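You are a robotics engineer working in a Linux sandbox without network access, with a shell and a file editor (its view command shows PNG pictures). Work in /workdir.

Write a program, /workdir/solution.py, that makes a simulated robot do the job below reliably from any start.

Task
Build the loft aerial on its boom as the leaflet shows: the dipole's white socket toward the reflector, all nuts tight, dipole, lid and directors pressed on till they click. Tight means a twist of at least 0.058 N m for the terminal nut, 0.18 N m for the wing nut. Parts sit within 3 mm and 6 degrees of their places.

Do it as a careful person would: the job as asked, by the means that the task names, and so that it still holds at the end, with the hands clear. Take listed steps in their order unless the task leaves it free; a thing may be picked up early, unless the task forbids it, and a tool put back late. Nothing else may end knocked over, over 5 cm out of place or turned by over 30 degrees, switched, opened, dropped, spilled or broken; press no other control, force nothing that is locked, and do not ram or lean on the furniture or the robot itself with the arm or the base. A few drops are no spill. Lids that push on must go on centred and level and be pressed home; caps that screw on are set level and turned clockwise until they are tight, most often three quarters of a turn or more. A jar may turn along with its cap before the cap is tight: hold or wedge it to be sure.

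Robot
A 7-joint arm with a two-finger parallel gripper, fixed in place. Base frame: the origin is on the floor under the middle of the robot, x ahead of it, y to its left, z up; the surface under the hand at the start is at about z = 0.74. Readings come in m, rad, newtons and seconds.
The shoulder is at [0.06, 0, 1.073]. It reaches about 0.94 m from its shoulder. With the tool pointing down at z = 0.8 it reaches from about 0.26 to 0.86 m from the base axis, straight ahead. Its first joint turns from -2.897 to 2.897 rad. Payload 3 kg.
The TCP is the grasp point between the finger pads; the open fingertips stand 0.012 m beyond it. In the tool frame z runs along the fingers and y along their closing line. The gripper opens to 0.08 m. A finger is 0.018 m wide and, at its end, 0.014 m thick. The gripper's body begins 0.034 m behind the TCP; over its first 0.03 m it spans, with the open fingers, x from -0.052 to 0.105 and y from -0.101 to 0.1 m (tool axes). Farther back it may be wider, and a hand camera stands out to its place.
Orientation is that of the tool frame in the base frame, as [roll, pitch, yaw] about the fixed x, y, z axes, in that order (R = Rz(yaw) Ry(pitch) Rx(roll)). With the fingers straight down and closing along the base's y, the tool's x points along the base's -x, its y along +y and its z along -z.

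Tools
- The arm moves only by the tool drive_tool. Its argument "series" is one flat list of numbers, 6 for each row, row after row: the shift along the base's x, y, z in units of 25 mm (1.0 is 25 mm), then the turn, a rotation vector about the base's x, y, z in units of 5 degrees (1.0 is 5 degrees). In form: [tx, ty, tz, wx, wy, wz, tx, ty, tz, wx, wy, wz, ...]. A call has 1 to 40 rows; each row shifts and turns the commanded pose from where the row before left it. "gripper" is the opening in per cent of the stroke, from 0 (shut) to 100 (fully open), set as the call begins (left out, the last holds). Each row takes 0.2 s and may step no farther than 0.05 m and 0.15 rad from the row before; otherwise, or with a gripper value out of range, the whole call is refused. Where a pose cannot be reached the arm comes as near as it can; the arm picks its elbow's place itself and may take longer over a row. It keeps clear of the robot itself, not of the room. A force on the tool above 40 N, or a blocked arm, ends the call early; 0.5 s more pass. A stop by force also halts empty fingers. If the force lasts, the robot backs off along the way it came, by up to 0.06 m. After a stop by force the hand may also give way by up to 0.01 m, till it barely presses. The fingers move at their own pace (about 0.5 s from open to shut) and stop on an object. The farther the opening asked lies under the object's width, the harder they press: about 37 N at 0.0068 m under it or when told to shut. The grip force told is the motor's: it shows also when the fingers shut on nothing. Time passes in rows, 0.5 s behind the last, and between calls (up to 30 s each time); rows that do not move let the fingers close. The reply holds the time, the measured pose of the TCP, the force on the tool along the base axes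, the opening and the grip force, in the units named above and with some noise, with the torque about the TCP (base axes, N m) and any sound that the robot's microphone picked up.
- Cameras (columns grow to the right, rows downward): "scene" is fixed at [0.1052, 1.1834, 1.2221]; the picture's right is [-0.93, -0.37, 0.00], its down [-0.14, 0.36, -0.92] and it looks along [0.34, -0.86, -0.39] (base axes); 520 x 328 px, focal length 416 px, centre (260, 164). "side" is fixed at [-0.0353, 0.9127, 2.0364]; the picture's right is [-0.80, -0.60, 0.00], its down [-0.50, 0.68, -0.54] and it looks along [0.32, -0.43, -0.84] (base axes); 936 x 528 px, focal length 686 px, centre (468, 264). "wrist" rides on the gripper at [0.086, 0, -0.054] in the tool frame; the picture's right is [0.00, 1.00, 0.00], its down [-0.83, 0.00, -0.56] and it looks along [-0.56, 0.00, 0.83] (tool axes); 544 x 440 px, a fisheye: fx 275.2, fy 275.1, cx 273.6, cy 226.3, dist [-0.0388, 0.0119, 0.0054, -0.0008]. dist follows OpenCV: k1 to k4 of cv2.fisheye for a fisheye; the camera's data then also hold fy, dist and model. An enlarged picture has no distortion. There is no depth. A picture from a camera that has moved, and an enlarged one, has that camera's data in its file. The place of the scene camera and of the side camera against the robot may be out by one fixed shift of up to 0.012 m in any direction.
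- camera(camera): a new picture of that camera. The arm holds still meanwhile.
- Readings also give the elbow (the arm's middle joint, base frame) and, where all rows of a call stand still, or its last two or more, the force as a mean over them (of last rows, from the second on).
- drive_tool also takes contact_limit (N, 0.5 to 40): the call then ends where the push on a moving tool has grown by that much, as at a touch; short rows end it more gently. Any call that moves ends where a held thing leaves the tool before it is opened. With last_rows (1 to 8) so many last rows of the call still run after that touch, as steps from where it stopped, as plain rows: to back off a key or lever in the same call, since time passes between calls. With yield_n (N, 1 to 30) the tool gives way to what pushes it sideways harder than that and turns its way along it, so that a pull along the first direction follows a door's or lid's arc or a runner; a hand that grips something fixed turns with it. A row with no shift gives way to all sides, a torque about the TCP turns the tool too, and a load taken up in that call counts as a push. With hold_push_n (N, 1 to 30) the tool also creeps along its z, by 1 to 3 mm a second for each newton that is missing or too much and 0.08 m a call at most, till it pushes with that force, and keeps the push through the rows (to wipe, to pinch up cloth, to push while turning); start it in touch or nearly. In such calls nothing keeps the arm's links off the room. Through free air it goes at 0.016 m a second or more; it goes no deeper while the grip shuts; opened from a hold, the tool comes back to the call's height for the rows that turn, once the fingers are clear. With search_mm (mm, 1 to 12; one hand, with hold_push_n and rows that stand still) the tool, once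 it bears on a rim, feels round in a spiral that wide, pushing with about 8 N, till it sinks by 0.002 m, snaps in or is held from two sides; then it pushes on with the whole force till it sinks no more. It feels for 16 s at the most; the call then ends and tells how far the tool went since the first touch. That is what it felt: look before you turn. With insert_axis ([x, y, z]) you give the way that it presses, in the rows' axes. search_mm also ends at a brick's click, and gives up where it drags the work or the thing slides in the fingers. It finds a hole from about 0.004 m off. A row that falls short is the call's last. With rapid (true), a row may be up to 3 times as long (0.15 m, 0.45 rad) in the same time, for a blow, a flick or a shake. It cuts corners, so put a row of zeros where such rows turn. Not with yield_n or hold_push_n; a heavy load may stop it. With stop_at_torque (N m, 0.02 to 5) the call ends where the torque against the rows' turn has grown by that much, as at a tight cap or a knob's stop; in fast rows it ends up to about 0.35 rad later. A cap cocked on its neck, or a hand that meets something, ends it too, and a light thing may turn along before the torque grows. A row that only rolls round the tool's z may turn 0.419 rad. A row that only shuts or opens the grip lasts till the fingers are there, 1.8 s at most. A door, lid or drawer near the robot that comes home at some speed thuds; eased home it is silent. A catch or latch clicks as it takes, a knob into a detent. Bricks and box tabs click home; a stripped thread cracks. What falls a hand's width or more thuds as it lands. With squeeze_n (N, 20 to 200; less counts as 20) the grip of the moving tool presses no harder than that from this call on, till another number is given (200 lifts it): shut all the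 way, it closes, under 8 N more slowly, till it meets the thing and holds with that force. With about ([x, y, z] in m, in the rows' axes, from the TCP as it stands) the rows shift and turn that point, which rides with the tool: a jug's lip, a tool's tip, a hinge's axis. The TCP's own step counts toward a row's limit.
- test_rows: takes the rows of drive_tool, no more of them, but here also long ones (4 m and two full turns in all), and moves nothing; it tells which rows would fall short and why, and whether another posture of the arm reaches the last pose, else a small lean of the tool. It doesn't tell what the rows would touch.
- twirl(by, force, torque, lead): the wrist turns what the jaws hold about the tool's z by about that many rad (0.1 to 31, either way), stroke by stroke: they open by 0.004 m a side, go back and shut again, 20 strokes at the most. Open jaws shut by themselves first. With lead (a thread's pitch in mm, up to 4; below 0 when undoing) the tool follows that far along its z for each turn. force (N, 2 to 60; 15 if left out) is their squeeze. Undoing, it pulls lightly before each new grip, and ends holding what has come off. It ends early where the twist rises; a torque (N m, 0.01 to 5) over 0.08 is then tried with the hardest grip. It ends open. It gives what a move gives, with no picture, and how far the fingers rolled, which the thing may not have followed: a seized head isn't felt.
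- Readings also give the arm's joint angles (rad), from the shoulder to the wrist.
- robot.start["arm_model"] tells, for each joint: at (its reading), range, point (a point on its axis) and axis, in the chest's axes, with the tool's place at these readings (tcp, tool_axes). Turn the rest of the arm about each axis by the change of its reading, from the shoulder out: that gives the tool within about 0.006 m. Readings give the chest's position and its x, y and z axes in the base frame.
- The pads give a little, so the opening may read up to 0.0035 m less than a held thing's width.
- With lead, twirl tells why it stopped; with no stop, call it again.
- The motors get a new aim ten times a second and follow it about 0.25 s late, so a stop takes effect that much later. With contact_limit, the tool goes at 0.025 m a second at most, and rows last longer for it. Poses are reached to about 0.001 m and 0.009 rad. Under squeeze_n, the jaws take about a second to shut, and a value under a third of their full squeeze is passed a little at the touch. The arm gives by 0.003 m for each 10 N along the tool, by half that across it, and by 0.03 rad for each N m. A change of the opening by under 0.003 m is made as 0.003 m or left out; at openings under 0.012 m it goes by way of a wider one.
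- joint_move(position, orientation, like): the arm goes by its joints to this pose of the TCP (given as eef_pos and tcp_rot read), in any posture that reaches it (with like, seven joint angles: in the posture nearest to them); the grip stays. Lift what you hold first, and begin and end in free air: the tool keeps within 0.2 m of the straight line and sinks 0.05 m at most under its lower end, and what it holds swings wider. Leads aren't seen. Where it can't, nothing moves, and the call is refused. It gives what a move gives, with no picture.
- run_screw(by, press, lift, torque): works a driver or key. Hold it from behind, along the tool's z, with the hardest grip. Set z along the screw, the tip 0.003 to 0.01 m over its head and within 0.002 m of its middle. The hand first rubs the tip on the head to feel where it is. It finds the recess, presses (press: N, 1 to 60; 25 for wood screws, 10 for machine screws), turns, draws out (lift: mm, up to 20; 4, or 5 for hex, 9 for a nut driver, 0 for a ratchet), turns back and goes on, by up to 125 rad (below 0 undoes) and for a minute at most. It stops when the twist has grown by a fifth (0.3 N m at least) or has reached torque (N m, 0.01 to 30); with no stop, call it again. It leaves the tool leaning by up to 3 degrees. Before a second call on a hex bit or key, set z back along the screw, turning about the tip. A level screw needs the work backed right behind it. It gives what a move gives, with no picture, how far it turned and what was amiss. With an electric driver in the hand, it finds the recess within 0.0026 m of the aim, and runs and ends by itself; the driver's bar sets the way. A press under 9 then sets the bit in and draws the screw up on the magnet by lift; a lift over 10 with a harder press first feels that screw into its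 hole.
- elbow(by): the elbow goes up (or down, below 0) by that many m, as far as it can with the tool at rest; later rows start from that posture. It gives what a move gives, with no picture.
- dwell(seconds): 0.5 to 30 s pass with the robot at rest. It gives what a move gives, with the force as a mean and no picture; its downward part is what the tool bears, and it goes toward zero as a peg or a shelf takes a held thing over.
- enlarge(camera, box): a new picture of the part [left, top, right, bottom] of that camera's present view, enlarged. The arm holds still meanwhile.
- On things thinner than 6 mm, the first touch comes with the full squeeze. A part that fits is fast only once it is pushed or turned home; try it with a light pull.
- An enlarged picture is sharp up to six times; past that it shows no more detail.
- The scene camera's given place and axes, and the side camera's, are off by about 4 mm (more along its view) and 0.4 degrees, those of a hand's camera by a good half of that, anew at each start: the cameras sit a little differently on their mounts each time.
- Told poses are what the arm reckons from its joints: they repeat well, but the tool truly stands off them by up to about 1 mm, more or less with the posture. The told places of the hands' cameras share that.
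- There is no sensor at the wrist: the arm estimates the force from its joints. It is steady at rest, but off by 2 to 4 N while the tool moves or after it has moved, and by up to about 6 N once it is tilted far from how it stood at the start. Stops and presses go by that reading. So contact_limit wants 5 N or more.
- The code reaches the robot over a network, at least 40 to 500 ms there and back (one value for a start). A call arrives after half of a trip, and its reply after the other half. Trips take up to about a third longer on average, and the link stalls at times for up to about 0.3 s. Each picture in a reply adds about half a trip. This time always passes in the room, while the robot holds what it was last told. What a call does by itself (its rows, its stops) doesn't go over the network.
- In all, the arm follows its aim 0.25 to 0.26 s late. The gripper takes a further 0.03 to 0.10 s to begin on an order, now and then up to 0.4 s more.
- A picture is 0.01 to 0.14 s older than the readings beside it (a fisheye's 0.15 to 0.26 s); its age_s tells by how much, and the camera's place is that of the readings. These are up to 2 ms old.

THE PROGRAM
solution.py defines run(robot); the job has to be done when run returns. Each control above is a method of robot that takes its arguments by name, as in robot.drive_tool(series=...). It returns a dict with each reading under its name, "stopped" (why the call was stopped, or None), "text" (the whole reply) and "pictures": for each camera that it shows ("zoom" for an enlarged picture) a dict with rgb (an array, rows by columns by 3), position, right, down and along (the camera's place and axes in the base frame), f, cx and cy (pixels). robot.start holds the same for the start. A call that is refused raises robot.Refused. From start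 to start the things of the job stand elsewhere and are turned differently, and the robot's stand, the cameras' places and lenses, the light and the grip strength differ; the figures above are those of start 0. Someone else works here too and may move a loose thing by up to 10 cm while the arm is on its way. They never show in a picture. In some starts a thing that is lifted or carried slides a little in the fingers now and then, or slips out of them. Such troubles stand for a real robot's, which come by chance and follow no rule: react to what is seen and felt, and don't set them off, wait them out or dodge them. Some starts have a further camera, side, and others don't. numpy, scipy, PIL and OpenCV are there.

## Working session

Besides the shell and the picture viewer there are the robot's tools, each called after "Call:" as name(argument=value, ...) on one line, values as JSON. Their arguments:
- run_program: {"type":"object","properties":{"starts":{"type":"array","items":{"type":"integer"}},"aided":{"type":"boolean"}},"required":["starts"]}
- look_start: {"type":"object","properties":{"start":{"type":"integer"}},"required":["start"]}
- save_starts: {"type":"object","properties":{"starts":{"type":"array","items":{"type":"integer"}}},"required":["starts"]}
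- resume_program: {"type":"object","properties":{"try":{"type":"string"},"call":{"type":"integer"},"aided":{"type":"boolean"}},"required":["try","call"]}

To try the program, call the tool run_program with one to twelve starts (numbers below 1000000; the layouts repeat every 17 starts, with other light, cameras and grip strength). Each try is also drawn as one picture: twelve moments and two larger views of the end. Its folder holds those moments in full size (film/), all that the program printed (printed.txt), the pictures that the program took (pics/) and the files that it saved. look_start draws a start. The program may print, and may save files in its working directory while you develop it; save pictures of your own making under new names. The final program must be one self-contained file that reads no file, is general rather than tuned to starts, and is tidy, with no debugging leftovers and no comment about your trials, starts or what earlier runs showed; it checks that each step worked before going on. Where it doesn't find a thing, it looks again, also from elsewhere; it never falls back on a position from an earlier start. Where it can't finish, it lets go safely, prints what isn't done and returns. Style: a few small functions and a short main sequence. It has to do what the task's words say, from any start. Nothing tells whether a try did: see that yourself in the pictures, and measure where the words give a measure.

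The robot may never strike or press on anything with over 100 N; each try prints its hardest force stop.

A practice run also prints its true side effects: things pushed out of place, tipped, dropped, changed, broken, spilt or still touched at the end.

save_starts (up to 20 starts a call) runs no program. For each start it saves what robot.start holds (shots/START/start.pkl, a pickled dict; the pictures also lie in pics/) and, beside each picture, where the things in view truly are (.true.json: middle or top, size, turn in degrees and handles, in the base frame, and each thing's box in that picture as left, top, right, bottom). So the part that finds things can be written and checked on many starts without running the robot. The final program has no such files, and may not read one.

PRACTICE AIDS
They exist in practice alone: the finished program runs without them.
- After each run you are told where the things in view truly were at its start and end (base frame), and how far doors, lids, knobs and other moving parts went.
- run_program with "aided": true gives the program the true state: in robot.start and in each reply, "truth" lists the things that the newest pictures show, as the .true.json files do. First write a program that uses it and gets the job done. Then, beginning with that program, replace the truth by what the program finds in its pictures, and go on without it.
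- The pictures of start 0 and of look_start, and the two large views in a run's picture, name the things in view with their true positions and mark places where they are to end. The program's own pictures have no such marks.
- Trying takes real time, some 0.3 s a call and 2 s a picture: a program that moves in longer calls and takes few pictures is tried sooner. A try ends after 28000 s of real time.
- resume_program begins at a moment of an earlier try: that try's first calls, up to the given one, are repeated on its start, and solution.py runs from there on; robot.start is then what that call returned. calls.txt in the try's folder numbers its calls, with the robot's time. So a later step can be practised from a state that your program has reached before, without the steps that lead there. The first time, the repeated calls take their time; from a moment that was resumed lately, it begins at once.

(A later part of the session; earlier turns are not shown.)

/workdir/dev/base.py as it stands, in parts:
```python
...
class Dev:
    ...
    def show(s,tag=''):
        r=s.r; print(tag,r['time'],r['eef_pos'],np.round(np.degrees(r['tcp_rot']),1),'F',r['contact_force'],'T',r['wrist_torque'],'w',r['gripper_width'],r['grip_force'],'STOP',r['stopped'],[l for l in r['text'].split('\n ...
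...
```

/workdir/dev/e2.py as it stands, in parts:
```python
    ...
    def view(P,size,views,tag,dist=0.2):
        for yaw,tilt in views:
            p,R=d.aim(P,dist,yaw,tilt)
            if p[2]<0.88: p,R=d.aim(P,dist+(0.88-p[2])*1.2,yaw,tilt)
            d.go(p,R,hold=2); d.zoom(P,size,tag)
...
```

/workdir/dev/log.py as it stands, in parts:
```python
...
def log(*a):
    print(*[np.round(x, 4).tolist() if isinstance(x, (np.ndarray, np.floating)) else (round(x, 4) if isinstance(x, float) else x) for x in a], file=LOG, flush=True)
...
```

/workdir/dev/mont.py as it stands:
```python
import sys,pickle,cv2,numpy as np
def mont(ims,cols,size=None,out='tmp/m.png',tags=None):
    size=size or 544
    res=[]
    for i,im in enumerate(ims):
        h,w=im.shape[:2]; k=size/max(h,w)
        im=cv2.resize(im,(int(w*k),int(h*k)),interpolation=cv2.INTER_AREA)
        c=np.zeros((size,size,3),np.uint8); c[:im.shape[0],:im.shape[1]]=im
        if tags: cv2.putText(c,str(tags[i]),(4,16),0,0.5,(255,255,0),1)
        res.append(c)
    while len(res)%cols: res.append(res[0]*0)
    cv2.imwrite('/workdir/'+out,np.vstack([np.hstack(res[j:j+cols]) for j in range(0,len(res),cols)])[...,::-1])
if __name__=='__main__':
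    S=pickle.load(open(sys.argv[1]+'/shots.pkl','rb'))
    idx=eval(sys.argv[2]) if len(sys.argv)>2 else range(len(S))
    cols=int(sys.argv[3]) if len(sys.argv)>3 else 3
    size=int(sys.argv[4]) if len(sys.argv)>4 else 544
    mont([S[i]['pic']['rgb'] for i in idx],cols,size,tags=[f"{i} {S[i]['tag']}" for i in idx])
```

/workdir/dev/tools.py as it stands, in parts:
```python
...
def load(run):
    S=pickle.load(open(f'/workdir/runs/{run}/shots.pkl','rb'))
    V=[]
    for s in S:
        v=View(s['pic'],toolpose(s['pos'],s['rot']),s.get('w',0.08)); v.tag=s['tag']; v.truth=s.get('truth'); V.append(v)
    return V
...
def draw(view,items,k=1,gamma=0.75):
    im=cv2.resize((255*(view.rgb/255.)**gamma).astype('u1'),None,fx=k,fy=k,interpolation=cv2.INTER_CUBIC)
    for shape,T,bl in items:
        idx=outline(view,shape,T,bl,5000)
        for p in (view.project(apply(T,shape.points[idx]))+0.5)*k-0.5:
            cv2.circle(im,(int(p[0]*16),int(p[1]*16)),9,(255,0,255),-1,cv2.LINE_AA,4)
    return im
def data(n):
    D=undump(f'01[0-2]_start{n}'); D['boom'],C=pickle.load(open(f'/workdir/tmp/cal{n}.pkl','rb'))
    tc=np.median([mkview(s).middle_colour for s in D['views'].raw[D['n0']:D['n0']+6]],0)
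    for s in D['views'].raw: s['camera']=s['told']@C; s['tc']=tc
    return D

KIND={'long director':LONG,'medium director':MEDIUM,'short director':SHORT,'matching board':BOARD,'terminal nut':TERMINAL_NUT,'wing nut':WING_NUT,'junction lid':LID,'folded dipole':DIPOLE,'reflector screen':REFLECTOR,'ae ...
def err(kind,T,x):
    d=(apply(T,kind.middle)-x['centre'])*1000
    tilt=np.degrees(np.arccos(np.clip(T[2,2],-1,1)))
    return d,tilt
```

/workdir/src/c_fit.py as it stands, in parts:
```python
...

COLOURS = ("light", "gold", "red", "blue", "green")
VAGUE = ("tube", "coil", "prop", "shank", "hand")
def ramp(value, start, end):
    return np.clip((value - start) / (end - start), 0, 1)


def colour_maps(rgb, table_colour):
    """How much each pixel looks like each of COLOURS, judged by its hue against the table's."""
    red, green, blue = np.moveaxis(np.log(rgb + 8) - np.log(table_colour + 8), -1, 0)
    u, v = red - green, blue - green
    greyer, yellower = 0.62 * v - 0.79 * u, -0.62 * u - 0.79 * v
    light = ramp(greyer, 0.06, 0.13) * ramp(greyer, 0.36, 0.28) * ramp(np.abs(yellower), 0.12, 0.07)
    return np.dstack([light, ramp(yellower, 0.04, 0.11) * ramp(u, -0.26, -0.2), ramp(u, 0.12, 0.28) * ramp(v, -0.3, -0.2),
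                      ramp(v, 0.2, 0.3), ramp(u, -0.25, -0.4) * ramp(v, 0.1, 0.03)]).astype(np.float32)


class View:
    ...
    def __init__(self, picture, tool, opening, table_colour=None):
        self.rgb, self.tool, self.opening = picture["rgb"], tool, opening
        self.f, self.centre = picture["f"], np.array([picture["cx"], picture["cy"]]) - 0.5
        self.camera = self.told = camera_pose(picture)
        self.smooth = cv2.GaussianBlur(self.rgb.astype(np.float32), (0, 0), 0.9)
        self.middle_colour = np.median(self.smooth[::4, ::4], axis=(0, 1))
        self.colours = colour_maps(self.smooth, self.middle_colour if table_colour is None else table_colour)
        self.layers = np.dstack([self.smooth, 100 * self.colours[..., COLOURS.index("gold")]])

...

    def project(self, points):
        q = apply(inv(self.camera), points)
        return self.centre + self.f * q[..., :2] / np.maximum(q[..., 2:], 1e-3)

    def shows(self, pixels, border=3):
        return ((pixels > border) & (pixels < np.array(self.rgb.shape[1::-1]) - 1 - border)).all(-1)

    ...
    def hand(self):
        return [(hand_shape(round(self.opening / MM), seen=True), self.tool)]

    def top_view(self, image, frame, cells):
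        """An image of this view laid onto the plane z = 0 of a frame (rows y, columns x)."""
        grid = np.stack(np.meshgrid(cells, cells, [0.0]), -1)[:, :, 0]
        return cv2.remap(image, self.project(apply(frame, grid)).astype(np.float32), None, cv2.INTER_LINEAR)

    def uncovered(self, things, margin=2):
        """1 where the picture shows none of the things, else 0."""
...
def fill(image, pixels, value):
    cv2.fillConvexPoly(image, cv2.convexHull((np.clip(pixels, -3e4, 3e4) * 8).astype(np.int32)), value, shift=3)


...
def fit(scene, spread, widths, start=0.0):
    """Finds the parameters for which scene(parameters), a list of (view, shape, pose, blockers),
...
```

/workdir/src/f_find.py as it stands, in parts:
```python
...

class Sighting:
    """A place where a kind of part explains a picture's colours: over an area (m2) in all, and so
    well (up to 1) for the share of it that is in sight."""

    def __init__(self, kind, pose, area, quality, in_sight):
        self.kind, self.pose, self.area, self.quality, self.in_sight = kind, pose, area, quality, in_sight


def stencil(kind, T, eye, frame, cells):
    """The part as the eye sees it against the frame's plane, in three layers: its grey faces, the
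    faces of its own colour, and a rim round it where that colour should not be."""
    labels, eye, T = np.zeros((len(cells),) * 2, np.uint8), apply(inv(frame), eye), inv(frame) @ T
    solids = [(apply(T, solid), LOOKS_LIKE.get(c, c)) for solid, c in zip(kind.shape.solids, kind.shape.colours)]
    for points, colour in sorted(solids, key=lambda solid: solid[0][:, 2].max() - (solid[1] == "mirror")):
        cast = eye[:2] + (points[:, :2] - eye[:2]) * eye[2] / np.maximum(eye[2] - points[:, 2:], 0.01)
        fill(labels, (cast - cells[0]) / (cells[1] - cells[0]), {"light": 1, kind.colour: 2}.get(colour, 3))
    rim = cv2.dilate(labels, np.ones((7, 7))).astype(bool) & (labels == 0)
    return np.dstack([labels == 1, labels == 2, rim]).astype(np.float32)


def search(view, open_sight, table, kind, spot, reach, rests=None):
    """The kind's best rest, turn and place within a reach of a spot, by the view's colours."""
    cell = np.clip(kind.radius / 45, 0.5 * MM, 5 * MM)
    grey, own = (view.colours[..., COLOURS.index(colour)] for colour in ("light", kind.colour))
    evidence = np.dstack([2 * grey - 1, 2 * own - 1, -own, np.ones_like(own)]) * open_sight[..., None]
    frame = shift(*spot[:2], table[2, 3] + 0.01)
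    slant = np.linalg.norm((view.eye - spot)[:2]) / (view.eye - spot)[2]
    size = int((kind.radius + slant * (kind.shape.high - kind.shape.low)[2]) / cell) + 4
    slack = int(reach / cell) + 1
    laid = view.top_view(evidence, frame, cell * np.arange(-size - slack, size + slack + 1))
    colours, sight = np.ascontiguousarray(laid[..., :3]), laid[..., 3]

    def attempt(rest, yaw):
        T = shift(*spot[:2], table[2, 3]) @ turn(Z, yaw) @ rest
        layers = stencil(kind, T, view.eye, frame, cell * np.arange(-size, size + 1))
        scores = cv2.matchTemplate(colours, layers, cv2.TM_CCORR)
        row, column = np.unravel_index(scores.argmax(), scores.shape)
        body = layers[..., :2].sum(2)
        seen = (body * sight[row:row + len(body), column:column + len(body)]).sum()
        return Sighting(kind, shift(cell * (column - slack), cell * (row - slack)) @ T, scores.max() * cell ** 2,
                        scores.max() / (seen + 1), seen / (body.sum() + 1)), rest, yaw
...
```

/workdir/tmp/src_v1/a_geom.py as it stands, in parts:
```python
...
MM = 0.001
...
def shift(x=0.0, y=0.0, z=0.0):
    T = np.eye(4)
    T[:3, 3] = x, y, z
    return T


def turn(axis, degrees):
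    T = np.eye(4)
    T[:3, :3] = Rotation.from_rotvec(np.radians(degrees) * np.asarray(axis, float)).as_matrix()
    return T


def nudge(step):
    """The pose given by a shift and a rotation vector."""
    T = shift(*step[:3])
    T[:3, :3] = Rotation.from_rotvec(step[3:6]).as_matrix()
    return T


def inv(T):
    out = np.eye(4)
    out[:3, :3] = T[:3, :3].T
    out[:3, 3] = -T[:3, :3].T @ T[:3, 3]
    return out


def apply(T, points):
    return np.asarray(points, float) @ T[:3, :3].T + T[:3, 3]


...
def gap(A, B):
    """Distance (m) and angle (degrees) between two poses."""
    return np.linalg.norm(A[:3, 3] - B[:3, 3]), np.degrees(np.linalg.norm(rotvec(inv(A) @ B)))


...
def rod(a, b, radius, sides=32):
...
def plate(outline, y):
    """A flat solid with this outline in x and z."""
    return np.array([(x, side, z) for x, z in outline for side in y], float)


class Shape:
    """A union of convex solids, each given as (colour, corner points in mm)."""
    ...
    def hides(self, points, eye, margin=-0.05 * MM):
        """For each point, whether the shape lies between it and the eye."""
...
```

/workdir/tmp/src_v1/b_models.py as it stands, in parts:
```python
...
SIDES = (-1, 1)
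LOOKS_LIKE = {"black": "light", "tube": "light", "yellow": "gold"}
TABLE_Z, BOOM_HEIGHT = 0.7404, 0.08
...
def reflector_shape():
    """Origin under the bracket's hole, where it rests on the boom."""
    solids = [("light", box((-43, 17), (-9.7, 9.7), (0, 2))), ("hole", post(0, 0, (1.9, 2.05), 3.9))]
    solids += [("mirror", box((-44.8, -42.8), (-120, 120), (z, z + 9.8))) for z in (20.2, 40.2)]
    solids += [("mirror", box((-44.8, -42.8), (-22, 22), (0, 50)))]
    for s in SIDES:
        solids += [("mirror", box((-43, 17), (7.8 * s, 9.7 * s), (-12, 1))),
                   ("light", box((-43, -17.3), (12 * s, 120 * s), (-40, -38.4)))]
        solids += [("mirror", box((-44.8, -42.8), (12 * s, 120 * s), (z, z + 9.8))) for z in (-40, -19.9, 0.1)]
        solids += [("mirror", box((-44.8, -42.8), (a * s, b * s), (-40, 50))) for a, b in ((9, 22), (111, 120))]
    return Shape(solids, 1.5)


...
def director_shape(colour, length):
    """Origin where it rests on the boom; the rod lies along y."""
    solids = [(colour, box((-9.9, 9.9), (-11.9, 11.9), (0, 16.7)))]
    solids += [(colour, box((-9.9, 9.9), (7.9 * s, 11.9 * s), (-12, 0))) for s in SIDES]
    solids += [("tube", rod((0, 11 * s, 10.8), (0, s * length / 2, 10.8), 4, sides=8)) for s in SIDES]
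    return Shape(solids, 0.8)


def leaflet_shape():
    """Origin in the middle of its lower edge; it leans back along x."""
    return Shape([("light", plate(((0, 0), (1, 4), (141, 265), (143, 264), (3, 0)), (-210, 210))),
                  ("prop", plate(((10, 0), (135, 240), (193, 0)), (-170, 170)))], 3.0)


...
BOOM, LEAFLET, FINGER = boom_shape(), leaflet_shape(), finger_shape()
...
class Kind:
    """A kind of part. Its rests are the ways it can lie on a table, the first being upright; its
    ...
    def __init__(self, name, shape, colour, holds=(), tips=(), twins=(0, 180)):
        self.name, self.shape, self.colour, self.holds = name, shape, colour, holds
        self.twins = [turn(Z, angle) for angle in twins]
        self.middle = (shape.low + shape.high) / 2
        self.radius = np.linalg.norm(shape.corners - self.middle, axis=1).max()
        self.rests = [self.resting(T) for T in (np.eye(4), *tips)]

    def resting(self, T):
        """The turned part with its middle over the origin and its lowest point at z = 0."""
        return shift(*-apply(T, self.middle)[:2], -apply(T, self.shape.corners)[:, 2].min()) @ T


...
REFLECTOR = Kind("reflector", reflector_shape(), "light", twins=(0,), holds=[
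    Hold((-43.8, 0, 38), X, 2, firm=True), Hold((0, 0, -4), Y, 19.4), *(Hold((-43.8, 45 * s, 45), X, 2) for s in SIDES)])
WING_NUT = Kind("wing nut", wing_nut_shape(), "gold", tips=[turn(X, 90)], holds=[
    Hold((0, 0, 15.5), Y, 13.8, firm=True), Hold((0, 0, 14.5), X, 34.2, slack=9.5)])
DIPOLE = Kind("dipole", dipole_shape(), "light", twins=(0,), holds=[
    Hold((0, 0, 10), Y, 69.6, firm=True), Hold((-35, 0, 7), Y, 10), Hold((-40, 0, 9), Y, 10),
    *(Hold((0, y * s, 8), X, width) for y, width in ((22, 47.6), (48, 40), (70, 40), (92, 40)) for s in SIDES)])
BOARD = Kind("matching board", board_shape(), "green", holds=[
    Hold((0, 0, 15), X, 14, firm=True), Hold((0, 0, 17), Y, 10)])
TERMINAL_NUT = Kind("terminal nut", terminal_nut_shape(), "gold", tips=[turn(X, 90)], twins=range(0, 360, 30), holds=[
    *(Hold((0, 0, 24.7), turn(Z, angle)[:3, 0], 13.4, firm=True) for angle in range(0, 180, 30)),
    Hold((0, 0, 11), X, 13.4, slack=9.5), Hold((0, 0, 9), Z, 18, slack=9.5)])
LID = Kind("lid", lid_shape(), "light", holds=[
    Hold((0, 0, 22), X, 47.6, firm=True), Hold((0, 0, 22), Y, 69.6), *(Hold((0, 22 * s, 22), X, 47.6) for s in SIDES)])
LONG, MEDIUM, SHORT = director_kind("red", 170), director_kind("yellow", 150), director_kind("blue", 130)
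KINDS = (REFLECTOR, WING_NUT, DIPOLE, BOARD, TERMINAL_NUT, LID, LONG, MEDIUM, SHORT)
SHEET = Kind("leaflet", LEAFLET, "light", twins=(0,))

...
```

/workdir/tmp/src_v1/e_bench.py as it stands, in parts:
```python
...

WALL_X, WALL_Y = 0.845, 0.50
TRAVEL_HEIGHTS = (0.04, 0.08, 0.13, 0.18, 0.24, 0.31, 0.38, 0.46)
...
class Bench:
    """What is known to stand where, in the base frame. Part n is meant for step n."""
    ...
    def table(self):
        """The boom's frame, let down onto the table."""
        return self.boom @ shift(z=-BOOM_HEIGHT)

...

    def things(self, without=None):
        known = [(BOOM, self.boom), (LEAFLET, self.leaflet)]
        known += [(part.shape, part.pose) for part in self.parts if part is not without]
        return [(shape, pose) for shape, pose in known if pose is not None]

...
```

```bash
cd /workdir && python3 - <<'E'
s=open('src/f_find.py').read()
head=s[:s.index('class Sighting:')]
open('src/f_find.py','w').write(head+'''class Sighting:
    """A place where a kind of part explains a picture's colours: over an area (m2) in all, and so
    well (up to 1) for the share of it that is in sight. Its edges are the share that was found."""

    def __init__(self, kind, pose, area, quality, in_sight):
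        self.kind, self.pose, self.area, self.quality, self.in_sight = kind, pose, area, quality, in_sight
        self.edges = 0.0

    sure = property(lambda self: self.in_sight > 0.35 and self.quality > 0.35 and self.edges > 0.4
                    and self.quality + self.edges > 1.15)


def stencil(kind, T, eye, frame, cells):
    """The part as the eye sees it against the frame's plane, in three layers: the faces of its own
    colour, its tubes, and a rim round it where its colour should not be."""
    labels, eye, T = np.zeros((len(cells),) * 2, np.uint8), apply(inv(frame), eye), inv(frame) @ T
    solids = [(apply(T, solid), LOOKS_LIKE.get(c, c)) for solid, c in zip(kind.shape.solids, kind.shape.colours)]
    for points, colour in sorted(solids, key=lambda solid: solid[0][:, 2].max() - (solid[1] == "mirror")):
        cast = eye[:2] + (points[:, :2] - eye[:2]) * eye[2] / np.maximum(eye[2] - points[:, 2:], 0.01)
        fill(labels, (cast - cells[0]) / (cells[1] - cells[0]), {kind.colour: 1, "tube": 2}.get(colour, 3))
    rim = cv2.dilate(labels, np.ones((7, 7))).astype(bool) & (labels == 0)
    return np.dstack([labels == 1, labels == 2, rim]).astype(np.float32)


def search(view, open_sight, table, kind, rest, spot, reach):
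    """The best turn and place, within a reach of a spot, for a kind of part in one of its rests."""
    cell = np.clip(kind.radius / 45, 0.5 * MM, 5 * MM)
    own, grey = view.colour(kind.colour), view.colour("light")
    evidence = np.dstack([2 * own - 1, 1.3 * grey - 0.3, -own, np.ones_like(own)]) * open_sight[..., None]
    frame = shift(*spot[:2], table[2, 3] + 0.01)
    slant = np.linalg.norm((view.eye - spot)[:2]) / (view.eye - spot)[2]
    size = int((kind.radius + slant * (kind.shape.high - kind.shape.low)[2]) / cell) + 4
    slack = int(reach / cell) + 1
    laid = view.top_view(evidence, frame, cell * np.arange(-size - slack, size + slack + 1))
    colours, sight = np.ascontiguousarray(laid[..., :3]), laid[..., 3]

    def attempt(yaw):
        T = shift(*spot[:2], table[2, 3]) @ turn(Z, yaw) @ rest
        layers = stencil(kind, T, view.eye, frame, cell * np.arange(-size, size + 1))
        scores = cv2.matchTemplate(colours, layers, cv2.TM_CCORR)
        row, column = np.unravel_index(scores.argmax(), scores.shape)
        body = layers[..., 0] + 0.6 * layers[..., 1]
        seen = (body * sight[row:row + len(body), column:column + len(body)]).sum()
        return Sighting(kind, shift(cell * (column - slack), cell * (row - slack)) @ T, scores.max() * cell ** 2,
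                        scores.max() / (seen + 1), seen / (body.sum() + 1))

    tries = {yaw: attempt(yaw) for yaw in range(0, 360 // (len(kind.twins) if abs(rest[2, 2]) > 0.99 else 1), 10)}
    best = sorted(tries, key=lambda yaw: -tries[yaw].area)[:2]
    return max([tries[best[0]]] + [attempt(yaw + step) for yaw in best for step in (-5, -2.5, 2.5, 5)],
               key=lambda sighting: sighting.area)


def about_middle(kind, T, values):
    """The pose shifted and turned about the part's middle, along and about the base's axes."""
    middle = apply(T, kind.middle)
    return shift(*middle) @ nudge(values) @ shift(*-middle) @ T


def refine(view, kind, T, blockers, reach=3.0):
    """Fits a part that rests on the table to the view's edges, within a reach (mm)."""
    tilt = 0.05 if kind is WING_NUT else 1e-4
    values, share = fit(lambda at: [(view, kind.shape, about_middle(kind, T, at), view.hand() + blockers)],
                        (reach * MM, reach * MM, 0.05 * MM, tilt, tilt, 0.1), np.geomspace(reach / 2, 0.35, 4))
    return about_middle(kind, T, values), share


def identify(view, open_sight, bench, others, kinds, spot, reach):
    """The likeliest sighting of one of these kinds near a spot."""
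    sightings = [search(view, open_sight, bench.table, kind, rest, spot, reach) for kind in kinds for rest in kind.rests]
    most = max(sighting.area for sighting in sightings)
    for sighting in sightings:
        if sighting.area > 0.7 * most and sighting.quality > 0.3:
            kind = sighting.kind
            sighting.pose, sighting.edges = refine(view, kind, sighting.pose, others, max(3.0, 40 * kind.radius))
    return max(sightings, key=lambda sighting: sighting.area * sighting.edges)


def patches(view, open_sight, table, kind):
    """The middles of the patches on the table that may belong to a kind of part, the largest first."""
    cell, frame = 0.002, table @ shift(0.2, 0.0, 0.01)
    cells = np.arange(-0.7, 0.7, cell)
    laid = view.top_view(view.colour(kind.colour) * open_sight, frame, cells)
    mask = np.uint8(cv2.GaussianBlur(laid, (0, 0), 1.0) > 0.5)
    _, _, stats, middles = cv2.connectedComponentsWithStats(mask)
    areas, spots = stats[1:, cv2.CC_STAT_AREA] * cell ** 2, apply(frame, np.c_[middles[1:] * cell + cells[0], 0 * stats[1:, 0]])
    x, y, _ = apply(inv(table), spots).T
    likely = (areas > kind.least_patch) & (x > kind.least_x) & (x < WALL_X - 0.02) & (y > TABLE_FRONT) & (y < WALL_Y - 0.02)
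    return spots[likely][np.argsort(-areas[likely])][:8]


def in_view(view, part, blockers):
    """The share of a part that a view should show."""
    points = apply(part.pose, part.shape.cloud)
    pixels = view.project(points)
    shown = view.shows(pixels)
    for shape, T in view.hand() + blockers:
        shown[shown] = ~shape.hides(apply(inv(T), points[shown]), apply(inv(T), view.eye))
    return shown.mean()


def notice(view, bench):
    """Forgets the loose parts that the view shows to be gone, and finds in it those that are not known."""
    for part in bench.loose():
        others = bench.things(part)
        if in_view(view, part, others) > 0.7:
            pose, share = refine(view, part.kind, part.pose, others)
            part.pose = pose if share > 0.4 else None
    for kinds in LOOK_ALIKES:
        for spot in patches(view, view.uncovered(bench.things() + view.hand()), bench.table, kinds[-1]):
            missing = {part.kind: part for part in bench.missing()[::-1] if part.kind in kinds}
            open_sight = view.uncovered(bench.things() + view.hand())
            if missing and any(np.linalg.norm(patches(view, open_sight, bench.table, kinds[-1]) - spot, axis=1) < 0.005):
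                found = identify(view, open_sight, bench, bench.things(), kinds, spot, 0.008 + 0.4 * kinds[0].radius)
                FOUND.append((found, spot))
                if found.sure and found.kind in missing:
                    missing[found.kind].pose = found.pose
FOUND = []
''')
def sub(path, old, new, count=1):
    s=open(path).read(); assert old in s, (path, old); open(path,'w').write(s.replace(old,new,count))
sub('src/b_models.py','LOOKS_LIKE = {"black": "light", "tube": "light", "yellow": "gold"}','LOOKS_LIKE = {"black": "light", "yellow": "gold"}')
sub('src/b_models.py','''    solids += [("tube", rod((0, 11 * s, 10.8), (0, s * length / 2, 10.8), 4, sides=8)) for s in SIDES]
''','''    for s in SIDES:
        joint = (0, s * (length / 2 - 4), 10.8)
        solids += [("tube", rod((0, 11 * s, 10.8), joint, 4, sides=8)), (colour, rod(joint, (0, s * length / 2, 10.8), 4.5, sides=12))]
''')
sub('src/b_models.py','''        self.rests = [self.resting(T)''','''        self.least_patch = 50e-6 if self.radius < 0.02 else 150e-6
        self.least_x = -0.5 if self.radius > 0.1 else -0.36
        self.rests = [self.resting(T)''')
sub('src/b_models.py','''SHEET = Kind(''','''LOOK_ALIKES = ((LONG,), (SHORT,), (MEDIUM,), (BOARD,), (LID, DIPOLE, REFLECTOR), (WING_NUT, TERMINAL_NUT))
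SHEET = Kind(''')
sub('src/c_fit.py','''    def project(self, points):''','''    def colour(self, name):
        return self.colours[..., COLOURS.index(name)]

    def project(self, points):''')
sub('src/c_fit.py','''100 * self.colours[..., COLOURS.index("gold")]''','''100 * self.colour("gold")''')
sub('src/e_bench.py','WALL_X, WALL_Y = 0.845, 0.50','WALL_X, WALL_Y, TABLE_FRONT = 0.845, 0.50, -0.22')
sub('src/e_bench.py','''    def things(self, without=None):''','''    def loose(self):
        return [part for part in self.parts if part.pose is not None and not part.mounted]

    def missing(self):
        return [part for part in self.parts if part.pose is None]

    def things(self, without=None):''')
sub('src/f_find.py','0.008 + 0.4 * kinds[0].radius','0.008 + 0.4 * max(kind.radius for kind in kinds)')
E
cat > dev/t_survey.py <<'E'
exec(open('/workdir/dev/tools.py').read())
LAY=pickle.load(open('/workdir/tmp/layouts.pkl','rb'))
ims=[];tags=[];R={}
for n in eval(sys.argv[1]):
    D=data(n); V=D['views']; b=Bench(D['boom']); t=time.time()
    v=V[D['n0']-1]
    s=identify(v,v.uncovered(b.things()+v.hand()),b,b.things(),[SHEET],apply(b.table,(0.2,0.29,0)),0.15)
    b.leaflet=s.pose; L=LAY[n%17]['leaflet']
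    out=f"{n} leaf q{s.quality:.2f} s{s.in_sight:.2f} e{s.edges:.2f} d{np.round(gap(L,s.pose)[0]*1000)} a{gap(L,s.pose)[1]:.1f} t{time.time()-t:.0f} |"
    for i in range(D['n1'],D['n1']+6):
        FOUND.clear(); before=[p.pose is not None for p in b.parts]
        notice(V[i],b)
        for p,was in zip(b.parts,before):
            if was and p.pose is None: out+=f' LOST {p.kind.name}@{i}'
        for f,spot in FOUND:
            xs=[x for x in D['truth'] if KIND.get(x['name']) is f.kind]
            x=min(xs,key=lambda x:np.linalg.norm(err(f.kind,f.pose,x)[0])); d,tilt=err(f.kind,f.pose,x)
            right=np.linalg.norm(d)<8 and abs(tilt-x['tilt'])<25
            R.setdefault((f.kind.name,right),[]).append((f.quality,f.in_sight,f.edges,f.sure))
            if f.sure!=right and (f.sure or f.in_sight>0.6):
                out+=f" [{'FALSE' if f.sure else 'miss'} {f.kind.name}@{i} q{f.quality:.2f} s{f.in_sight:.2f} e{f.edges:.2f} d{np.linalg.norm(d):.0f} t{tilt:.0f}/{x['tilt']}]"
                v=V[i]; c=v.project(apply(f.pose,f.kind.middle)).astype(int); r=int(f.kind.radius*v.f/0.4*1.1)+25
                ims.append(draw(v,[(f.kind.shape,f.pose,[])],k=2)[max(0,2*(c[1]-r)):max(9,2*(c[1]+r)),max(0,2*(c[0]-r)):max(9,2*(c[0]+r))]); tags.append(f'{n} {i}')
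    for p in b.parts:
        if p.pose is None: out+=f' MISSING {p.kind.name}'; continue
        xs=[x for x in D['truth'] if KIND.get(x['name']) is p.kind]
        x=min(xs,key=lambda x:np.linalg.norm(err(p.kind,p.pose,x)[0])); d,tilt=err(p.kind,p.pose,x)
        if np.linalg.norm(d)>4 or abs(tilt-x['tilt'])>25: out+=f' OFF {p.kind.name} {d.round()} {tilt:.0f}'
    print(out,round(time.time()-t),flush=True)
for k,a in sorted(R.items()): print(k,len(a),np.min(a,0).round(2),np.median(a,0).round(2),np.max(a,0).round(2))
ims=[i for i in ims if i.size]
if ims: mont(ims[:18],6,300,tags=tags)
E
export OMP_NUM_THREADS=1 OPENBLAS_NUM_THREADS=1; python3 dev/t_survey.py "range(204,221)"
```

```text
204 leaf q0.83 s0.93 e0.62 d8.0 a2.4 t0 | MISSING red director 9
205 leaf q0.59 s0.75 e0.57 d35.0 a3.5 t0 | [FALSE lid@9 q0.83 s0.46 e0.71 d16 t0/0] 7
206 leaf q0.71 s0.90 e0.79 d53.0 a0.1 t0 | MISSING blue director 6
207 leaf q0.78 s0.88 e0.38 d42.0 a2.9 t0 | [FALSE lid@9 q0.73 s0.38 e0.66 d362 t0/0] [FALSE wing nut@12 q0.79 s0.35 e0.93 d445 t90/90] [FALSE wing nut@12 q0.71 s0.35 e0.80 d446 t90/90] OFF terminal nut [-5. -1.  0.] 90 OFF lid [141. 334.   0.] 0 OFF red director [-3. -3.  0.] 90 8
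208 leaf q0.62 s0.93 e0.45 d30.0 a8.1 t0 | 10
209 leaf q0.49 s0.83 e0.87 d7.0 a2.0 t0 | 9
210 leaf q0.65 s0.71 e0.50 d36.0 a9.6 t0 | 10
211 leaf q0.61 s0.80 e0.73 d12.0 a2.4 t0 | [miss reflector@9 q0.34 s1.00 e0.84 d4 t0/0] 11
212 leaf q0.56 s0.90 e0.76 d32.0 a1.6 t0 | 7
213 leaf q0.21 s0.82 e0.00 d6.0 a1.5 t0 | 8
214 leaf q0.76 s0.92 e0.46 d48.0 a0.2 t0 | 12
215 leaf q0.61 s0.91 e0.42 d21.0 a2.1 t0 | 9
216 leaf q0.75 s0.85 e0.28 d74.0 a10.3 t0 | [FALSE lid@9 q0.66 s0.42 e0.58 d397 t0/0] [FALSE terminal nut@11 q0.72 s1.00 e0.79 d6 t0/90] OFF matching board [-4.  2.  0.] 0 OFF terminal nut [-5. -2.  2.] 0 OFF lid [213. 334.   1.] 0 11
217 leaf q0.80 s0.63 e0.64 d32.0 a0.5 t0 | 8
218 leaf q0.86 s0.90 e0.64 d39.0 a4.4 t0 | 10
219 leaf q0.53 s0.79 e1.00 d1.0 a0.4 t0 | 8
220 leaf q0.69 s0.86 e0.43 d41.0 a0.8 t0 | [FALSE wing nut@10 q0.73 s0.55 e1.00 d10 t0/90] 9
('blue director', np.True_) 52 [0.62 0.35 0.68 0.  ] [0.79 1.   0.87 1.  ] [0.94 1.   1.   1.  ]
('dipole', np.False_) 4 [0.45 0.07 0.33 0.  ] [0.54 0.18 0.73 0.  ] [0.87 0.31 1.   0.  ]
('dipole', np.True_) 17 [0.7  0.66 0.82 1.  ] [0.83 1.   0.88 1.  ] [0.95 1.   0.95 1.  ]
('lid', np.False_) 43 [-0.13  0.    0.    0.  ] [0.24 0.38 0.   0.  ] [0.83 1.   0.86 1.  ]
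('lid', np.True_) 16 [0.57 0.19 0.69 0.  ] [0.88 1.   0.84 1.  ] [0.95 1.   1.   1.  ]
('matching board', np.False_) 34 [-0.32  0.3   0.    0.  ] [0.03 1.   0.   0.  ] [0.88 1.   0.81 0.  ]
('matching board', np.True_) 17 [0.78 0.94 0.98 1.  ] [0.89 1.   1.   1.  ] [0.94 1.   1.   1.  ]
('red director', np.True_) 33 [0.47 0.64 0.73 1.  ] [0.74 1.   0.88 1.  ] [0.89 1.   0.98 1.  ]
('reflector', np.False_) 5 [0.31 0.07 0.25 0.  ] [0.37 0.25 0.33 0.  ] [0.63 0.72 0.93 0.  ]
('reflector', np.True_) 18 [0.34 1.   0.73 0.  ] [0.83 1.   0.86 1.  ] [0.92 1.   0.92 1.  ]
('terminal nut', np.False_) 1 [0.72 1.   0.79 1.  ] [0.72 1.   0.79 1.  ] [0.72 1.   0.79 1.  ]
('terminal nut', np.True_) 36 [0.64 0.24 0.52 0.  ] [0.74 1.   0.79 1.  ] [0.85 1.   1.   1.  ]
('wing nut', np.False_) 27 [-17.62   0.     0.     0.  ] [-0.05  0.55  0.    0.  ] [0.83 1.   1.   1.  ]
('wing nut', np.True_) 17 [0.39 0.76 0.82 1.  ] [0.79 1.   0.91 1.  ] [0.87 1.   1.   1.  ]
('yellow director', np.False_) 49 [-1.27  0.    0.    0.  ] [-0.26  0.82  0.    0.  ] [0.72 1.   0.28 0.  ]
('yellow director', np.True_) 35 [0.5  0.18 0.77 0.  ] [0.77 1.   0.9  1.  ] [0.94 1.   1.   1.  ]
```

```bash
cd /workdir && python3 - <<'E'
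exec(open('/workdir/dev/tools.py').read())
LAY=pickle.load(open('/workdir/tmp/layouts.pkl','rb'))
ims=[]
for n in (206,213,216,214):
    D=data(n); V=D['views']; v=V[D['n0']-1]
    ims.append(draw(v,[(LEAFLET,LAY[n%17]['leaflet'],[])],k=1))
for n in (206,213,216,214):
    D=data(n); V=D['views']; v=V[D['n0']-1]
    br=ramp((np.log(v.smooth+8)-np.log(D['views'].raw[0]['tc']+8)).mean(2),0.45,0.7)
    ims.append((np.dstack([v.colour('light'),br,br*0])*255).astype('u1'))
mont(ims,4,470)
E
```

```text
(no output)
```

View /workdir/tmp/m.png

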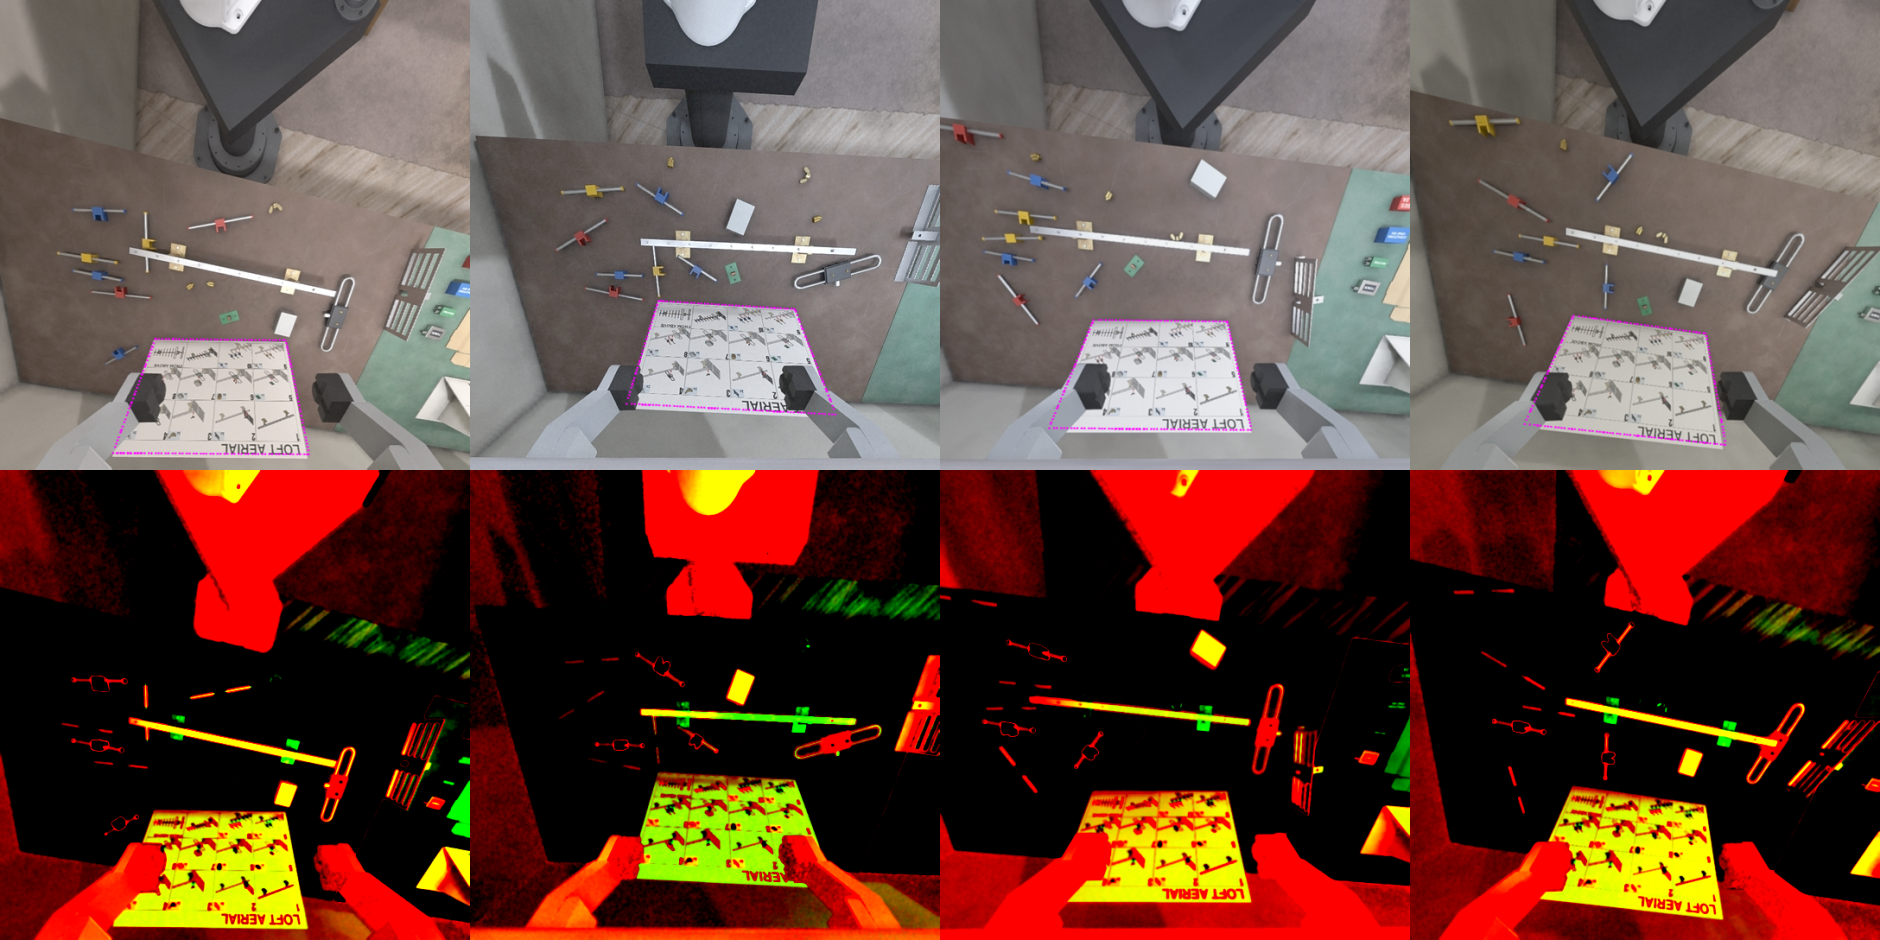

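```bash
cd /workdir && cat > dev/sub.py <<'E'
def sub(path, old, new, count=1):
    path='/workdir/'+path
    s=open(path).read(); assert old in s, (path, old); open(path,'w').write(s.replace(old,new,count))
E
python3 - <<'E'
exec(open('dev/sub.py').read())
sub('src/c_fit.py','COLOURS = ("light", "gold", "red", "blue", "green")','COLOURS = ("light", "white", "gold", "red", "blue", "green")')
sub('src/c_fit.py','''    return np.dstack([light, ramp(yellower, 0.04, 0.11) * ramp(u, -0.26, -0.2), ramp(u, 0.12, 0.28) * ramp(v, -0.3, -0.2),
                      ramp(v, 0.2, 0.3), ramp(u, -0.25, -0.4) * ramp(v, 0.1, 0.03)]).astype(np.float32)''',
'''    white = ramp(np.minimum(red, blue), 0.4, 0.65) * ramp(yellower, 0.11, 0.06)
    return np.dstack([np.maximum(light, white), white, ramp(yellower, 0.04, 0.11) * ramp(u, -0.26, -0.2),
                      ramp(u, 0.12, 0.28) * ramp(v, -0.3, -0.2), ramp(v, 0.2, 0.3),
                      ramp(u, -0.25, -0.4) * ramp(v, 0.1, 0.03)]).astype(np.float32)''')
sub('src/b_models.py','Shape([("light", plate(((0, 0), (1, 4)','Shape([("white", plate(((0, 0), (1, 4)')
sub('src/b_models.py','SHEET = Kind("leaflet", LEAFLET, "light"','SHEET = Kind("leaflet", LEAFLET, "white"')
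sub('src/f_find.py','''def patches(view''','''def spot_leaflet(view, bench):
    """The leaflet's pose as a wide view shows it, or None."""
    spot, open_sight = apply(bench.table, (0.2, 0.29, 0)), view.uncovered(bench.things() + view.hand())
    for reach in (0.2, 0.06, 0.03, 0.02):
        found = search(view, open_sight, bench.table, SHEET, SHEET.rests[0], spot, reach)
        spot = apply(found.pose, SHEET.middle) * (1, 1, 0) + spot * Z
    pose, share = refine(view, SHEET, found.pose, bench.things(), 10.0)
    FOUND.append((found, share))
    return pose if found.quality > 0.15 and found.in_sight > 0.5 and share > 0.5 else None


def patches(view''')
sub('src/f_find.py','''                if found.sure and found.kind in missing:''','''                on_bench = apply(inv(bench.table) @ found.pose, found.kind.middle)[0] > found.kind.least_x
                if found.sure and found.in_sight > 0.6 and on_bench and found.kind in missing:''')
sub('dev/t_survey.py','''    s=identify(v,v.uncovered(b.things()+v.hand()),b,b.things(),[SHEET],apply(b.table,(0.2,0.29,0)),0.15)
    b.leaflet=s.pose;''','''    b.leaflet=spot_leaflet(v,b); s,s.edges=FOUND[-1]; s.pose=b.leaflet if b.leaflet is not None else s.pose;''')
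sub('dev/t_survey.py','if f.sure!=right and (f.sure or f.in_sight>0.6):','if f.sure!=right and f.in_sight>0.6:')
E
export OMP_NUM_THREADS=1 OPENBLAS_NUM_THREADS=1; python3 dev/t_survey.py "range(204,221)" | grep -v np.True
```

```text
204 leaf q0.50 s0.92 e0.77 d11.0 a0.3 t1 | MISSING red director 9
205 leaf q0.75 s0.76 e0.77 d5.0 a0.0 t1 | 9
206 leaf q0.46 s0.89 e0.82 d13.0 a0.1 t1 | MISSING blue director 9
207 leaf q0.81 s0.87 e0.78 d4.0 a2.3 t1 | OFF terminal nut [-5. -1.  0.] 90 OFF red director [-3. -3.  0.] 90 11
208 leaf q0.63 s0.93 e0.86 d10.0 a1.8 t1 | 10
209 leaf q0.42 s0.83 e0.86 d7.0 a2.0 t1 | 9
210 leaf q0.67 s0.71 e0.84 d3.0 a0.2 t1 | 10
211 leaf q0.67 s0.79 e0.82 d10.0 a1.5 t1 | [miss reflector@9 q0.34 s1.00 e0.84 d4 t0/0] 11
212 leaf q0.67 s0.88 e0.80 d8.0 a1.0 t1 | 7
213 leaf q0.42 s0.82 e0.78 d10.0 a2.7 t1 | [FALSE wing nut@11 q0.69 s0.89 e0.52 d444 t90/90] 8
214 leaf q0.43 s0.90 e0.79 d3.0 a0.6 t1 | 9
215 leaf q0.78 s0.90 e0.76 d9.0 a1.9 t1 | 9
216 leaf q0.11 s0.58 e0.70 d147.0 a0.0 t1 | [FALSE terminal nut@11 q0.72 s1.00 e0.79 d6 t0/90] OFF matching board [-4.  2.  0.] 0 OFF terminal nut [-5. -2.  2.] 0 14
217 leaf q0.58 s0.62 e1.00 d1.0 a0.4 t1 | 8
218 leaf q0.60 s0.86 e0.92 d7.0 a1.3 t1 | 9
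219 leaf q0.69 s0.72 e1.00 d1.0 a0.4 t1 | 8
220 leaf q0.67 s0.86 e0.79 d11.0 a2.5 t1 | [FALSE wing nut@11 q0.72 s0.99 e0.52 d407 t0/90] LOST wing nut@13 MISSING wing nut MISSING blue director 9
('dipole', np.False_) 2 [0.53 0.12 0.46 0.  ] [0.7  0.22 0.73 0.  ] [0.87 0.32 1.   0.  ]
('lid', np.False_) 53 [-1.  0.  0.  0.] [0.08 0.31 0.   0.  ] [0.83 1.   0.97 1.  ]
('matching board', np.False_) 34 [-0.32  0.3   0.    0.  ] [0.03 1.   0.   0.  ] [0.88 1.   0.81 0.  ]
('reflector', np.False_) 12 [0.32 0.07 0.23 0.  ] [0.35 0.23 0.29 0.  ] [0.73 0.41 0.93 1.  ]
('terminal nut', np.False_) 1 [0.72 1.   0.79 1.  ] [0.72 1.   0.79 1.  ] [0.72 1.   0.79 1.  ]
('wing nut', np.False_) 27 [-0.56  0.14  0.    0.  ] [-0.2  1.   0.   0. ] [0.83 1.   1.   1.  ]
('yellow director', np.False_) 52 [-1.27  0.    0.    0.  ] [-0.26  0.81  0.    0.  ] [0.72 1.   0.28 0.  ]
```

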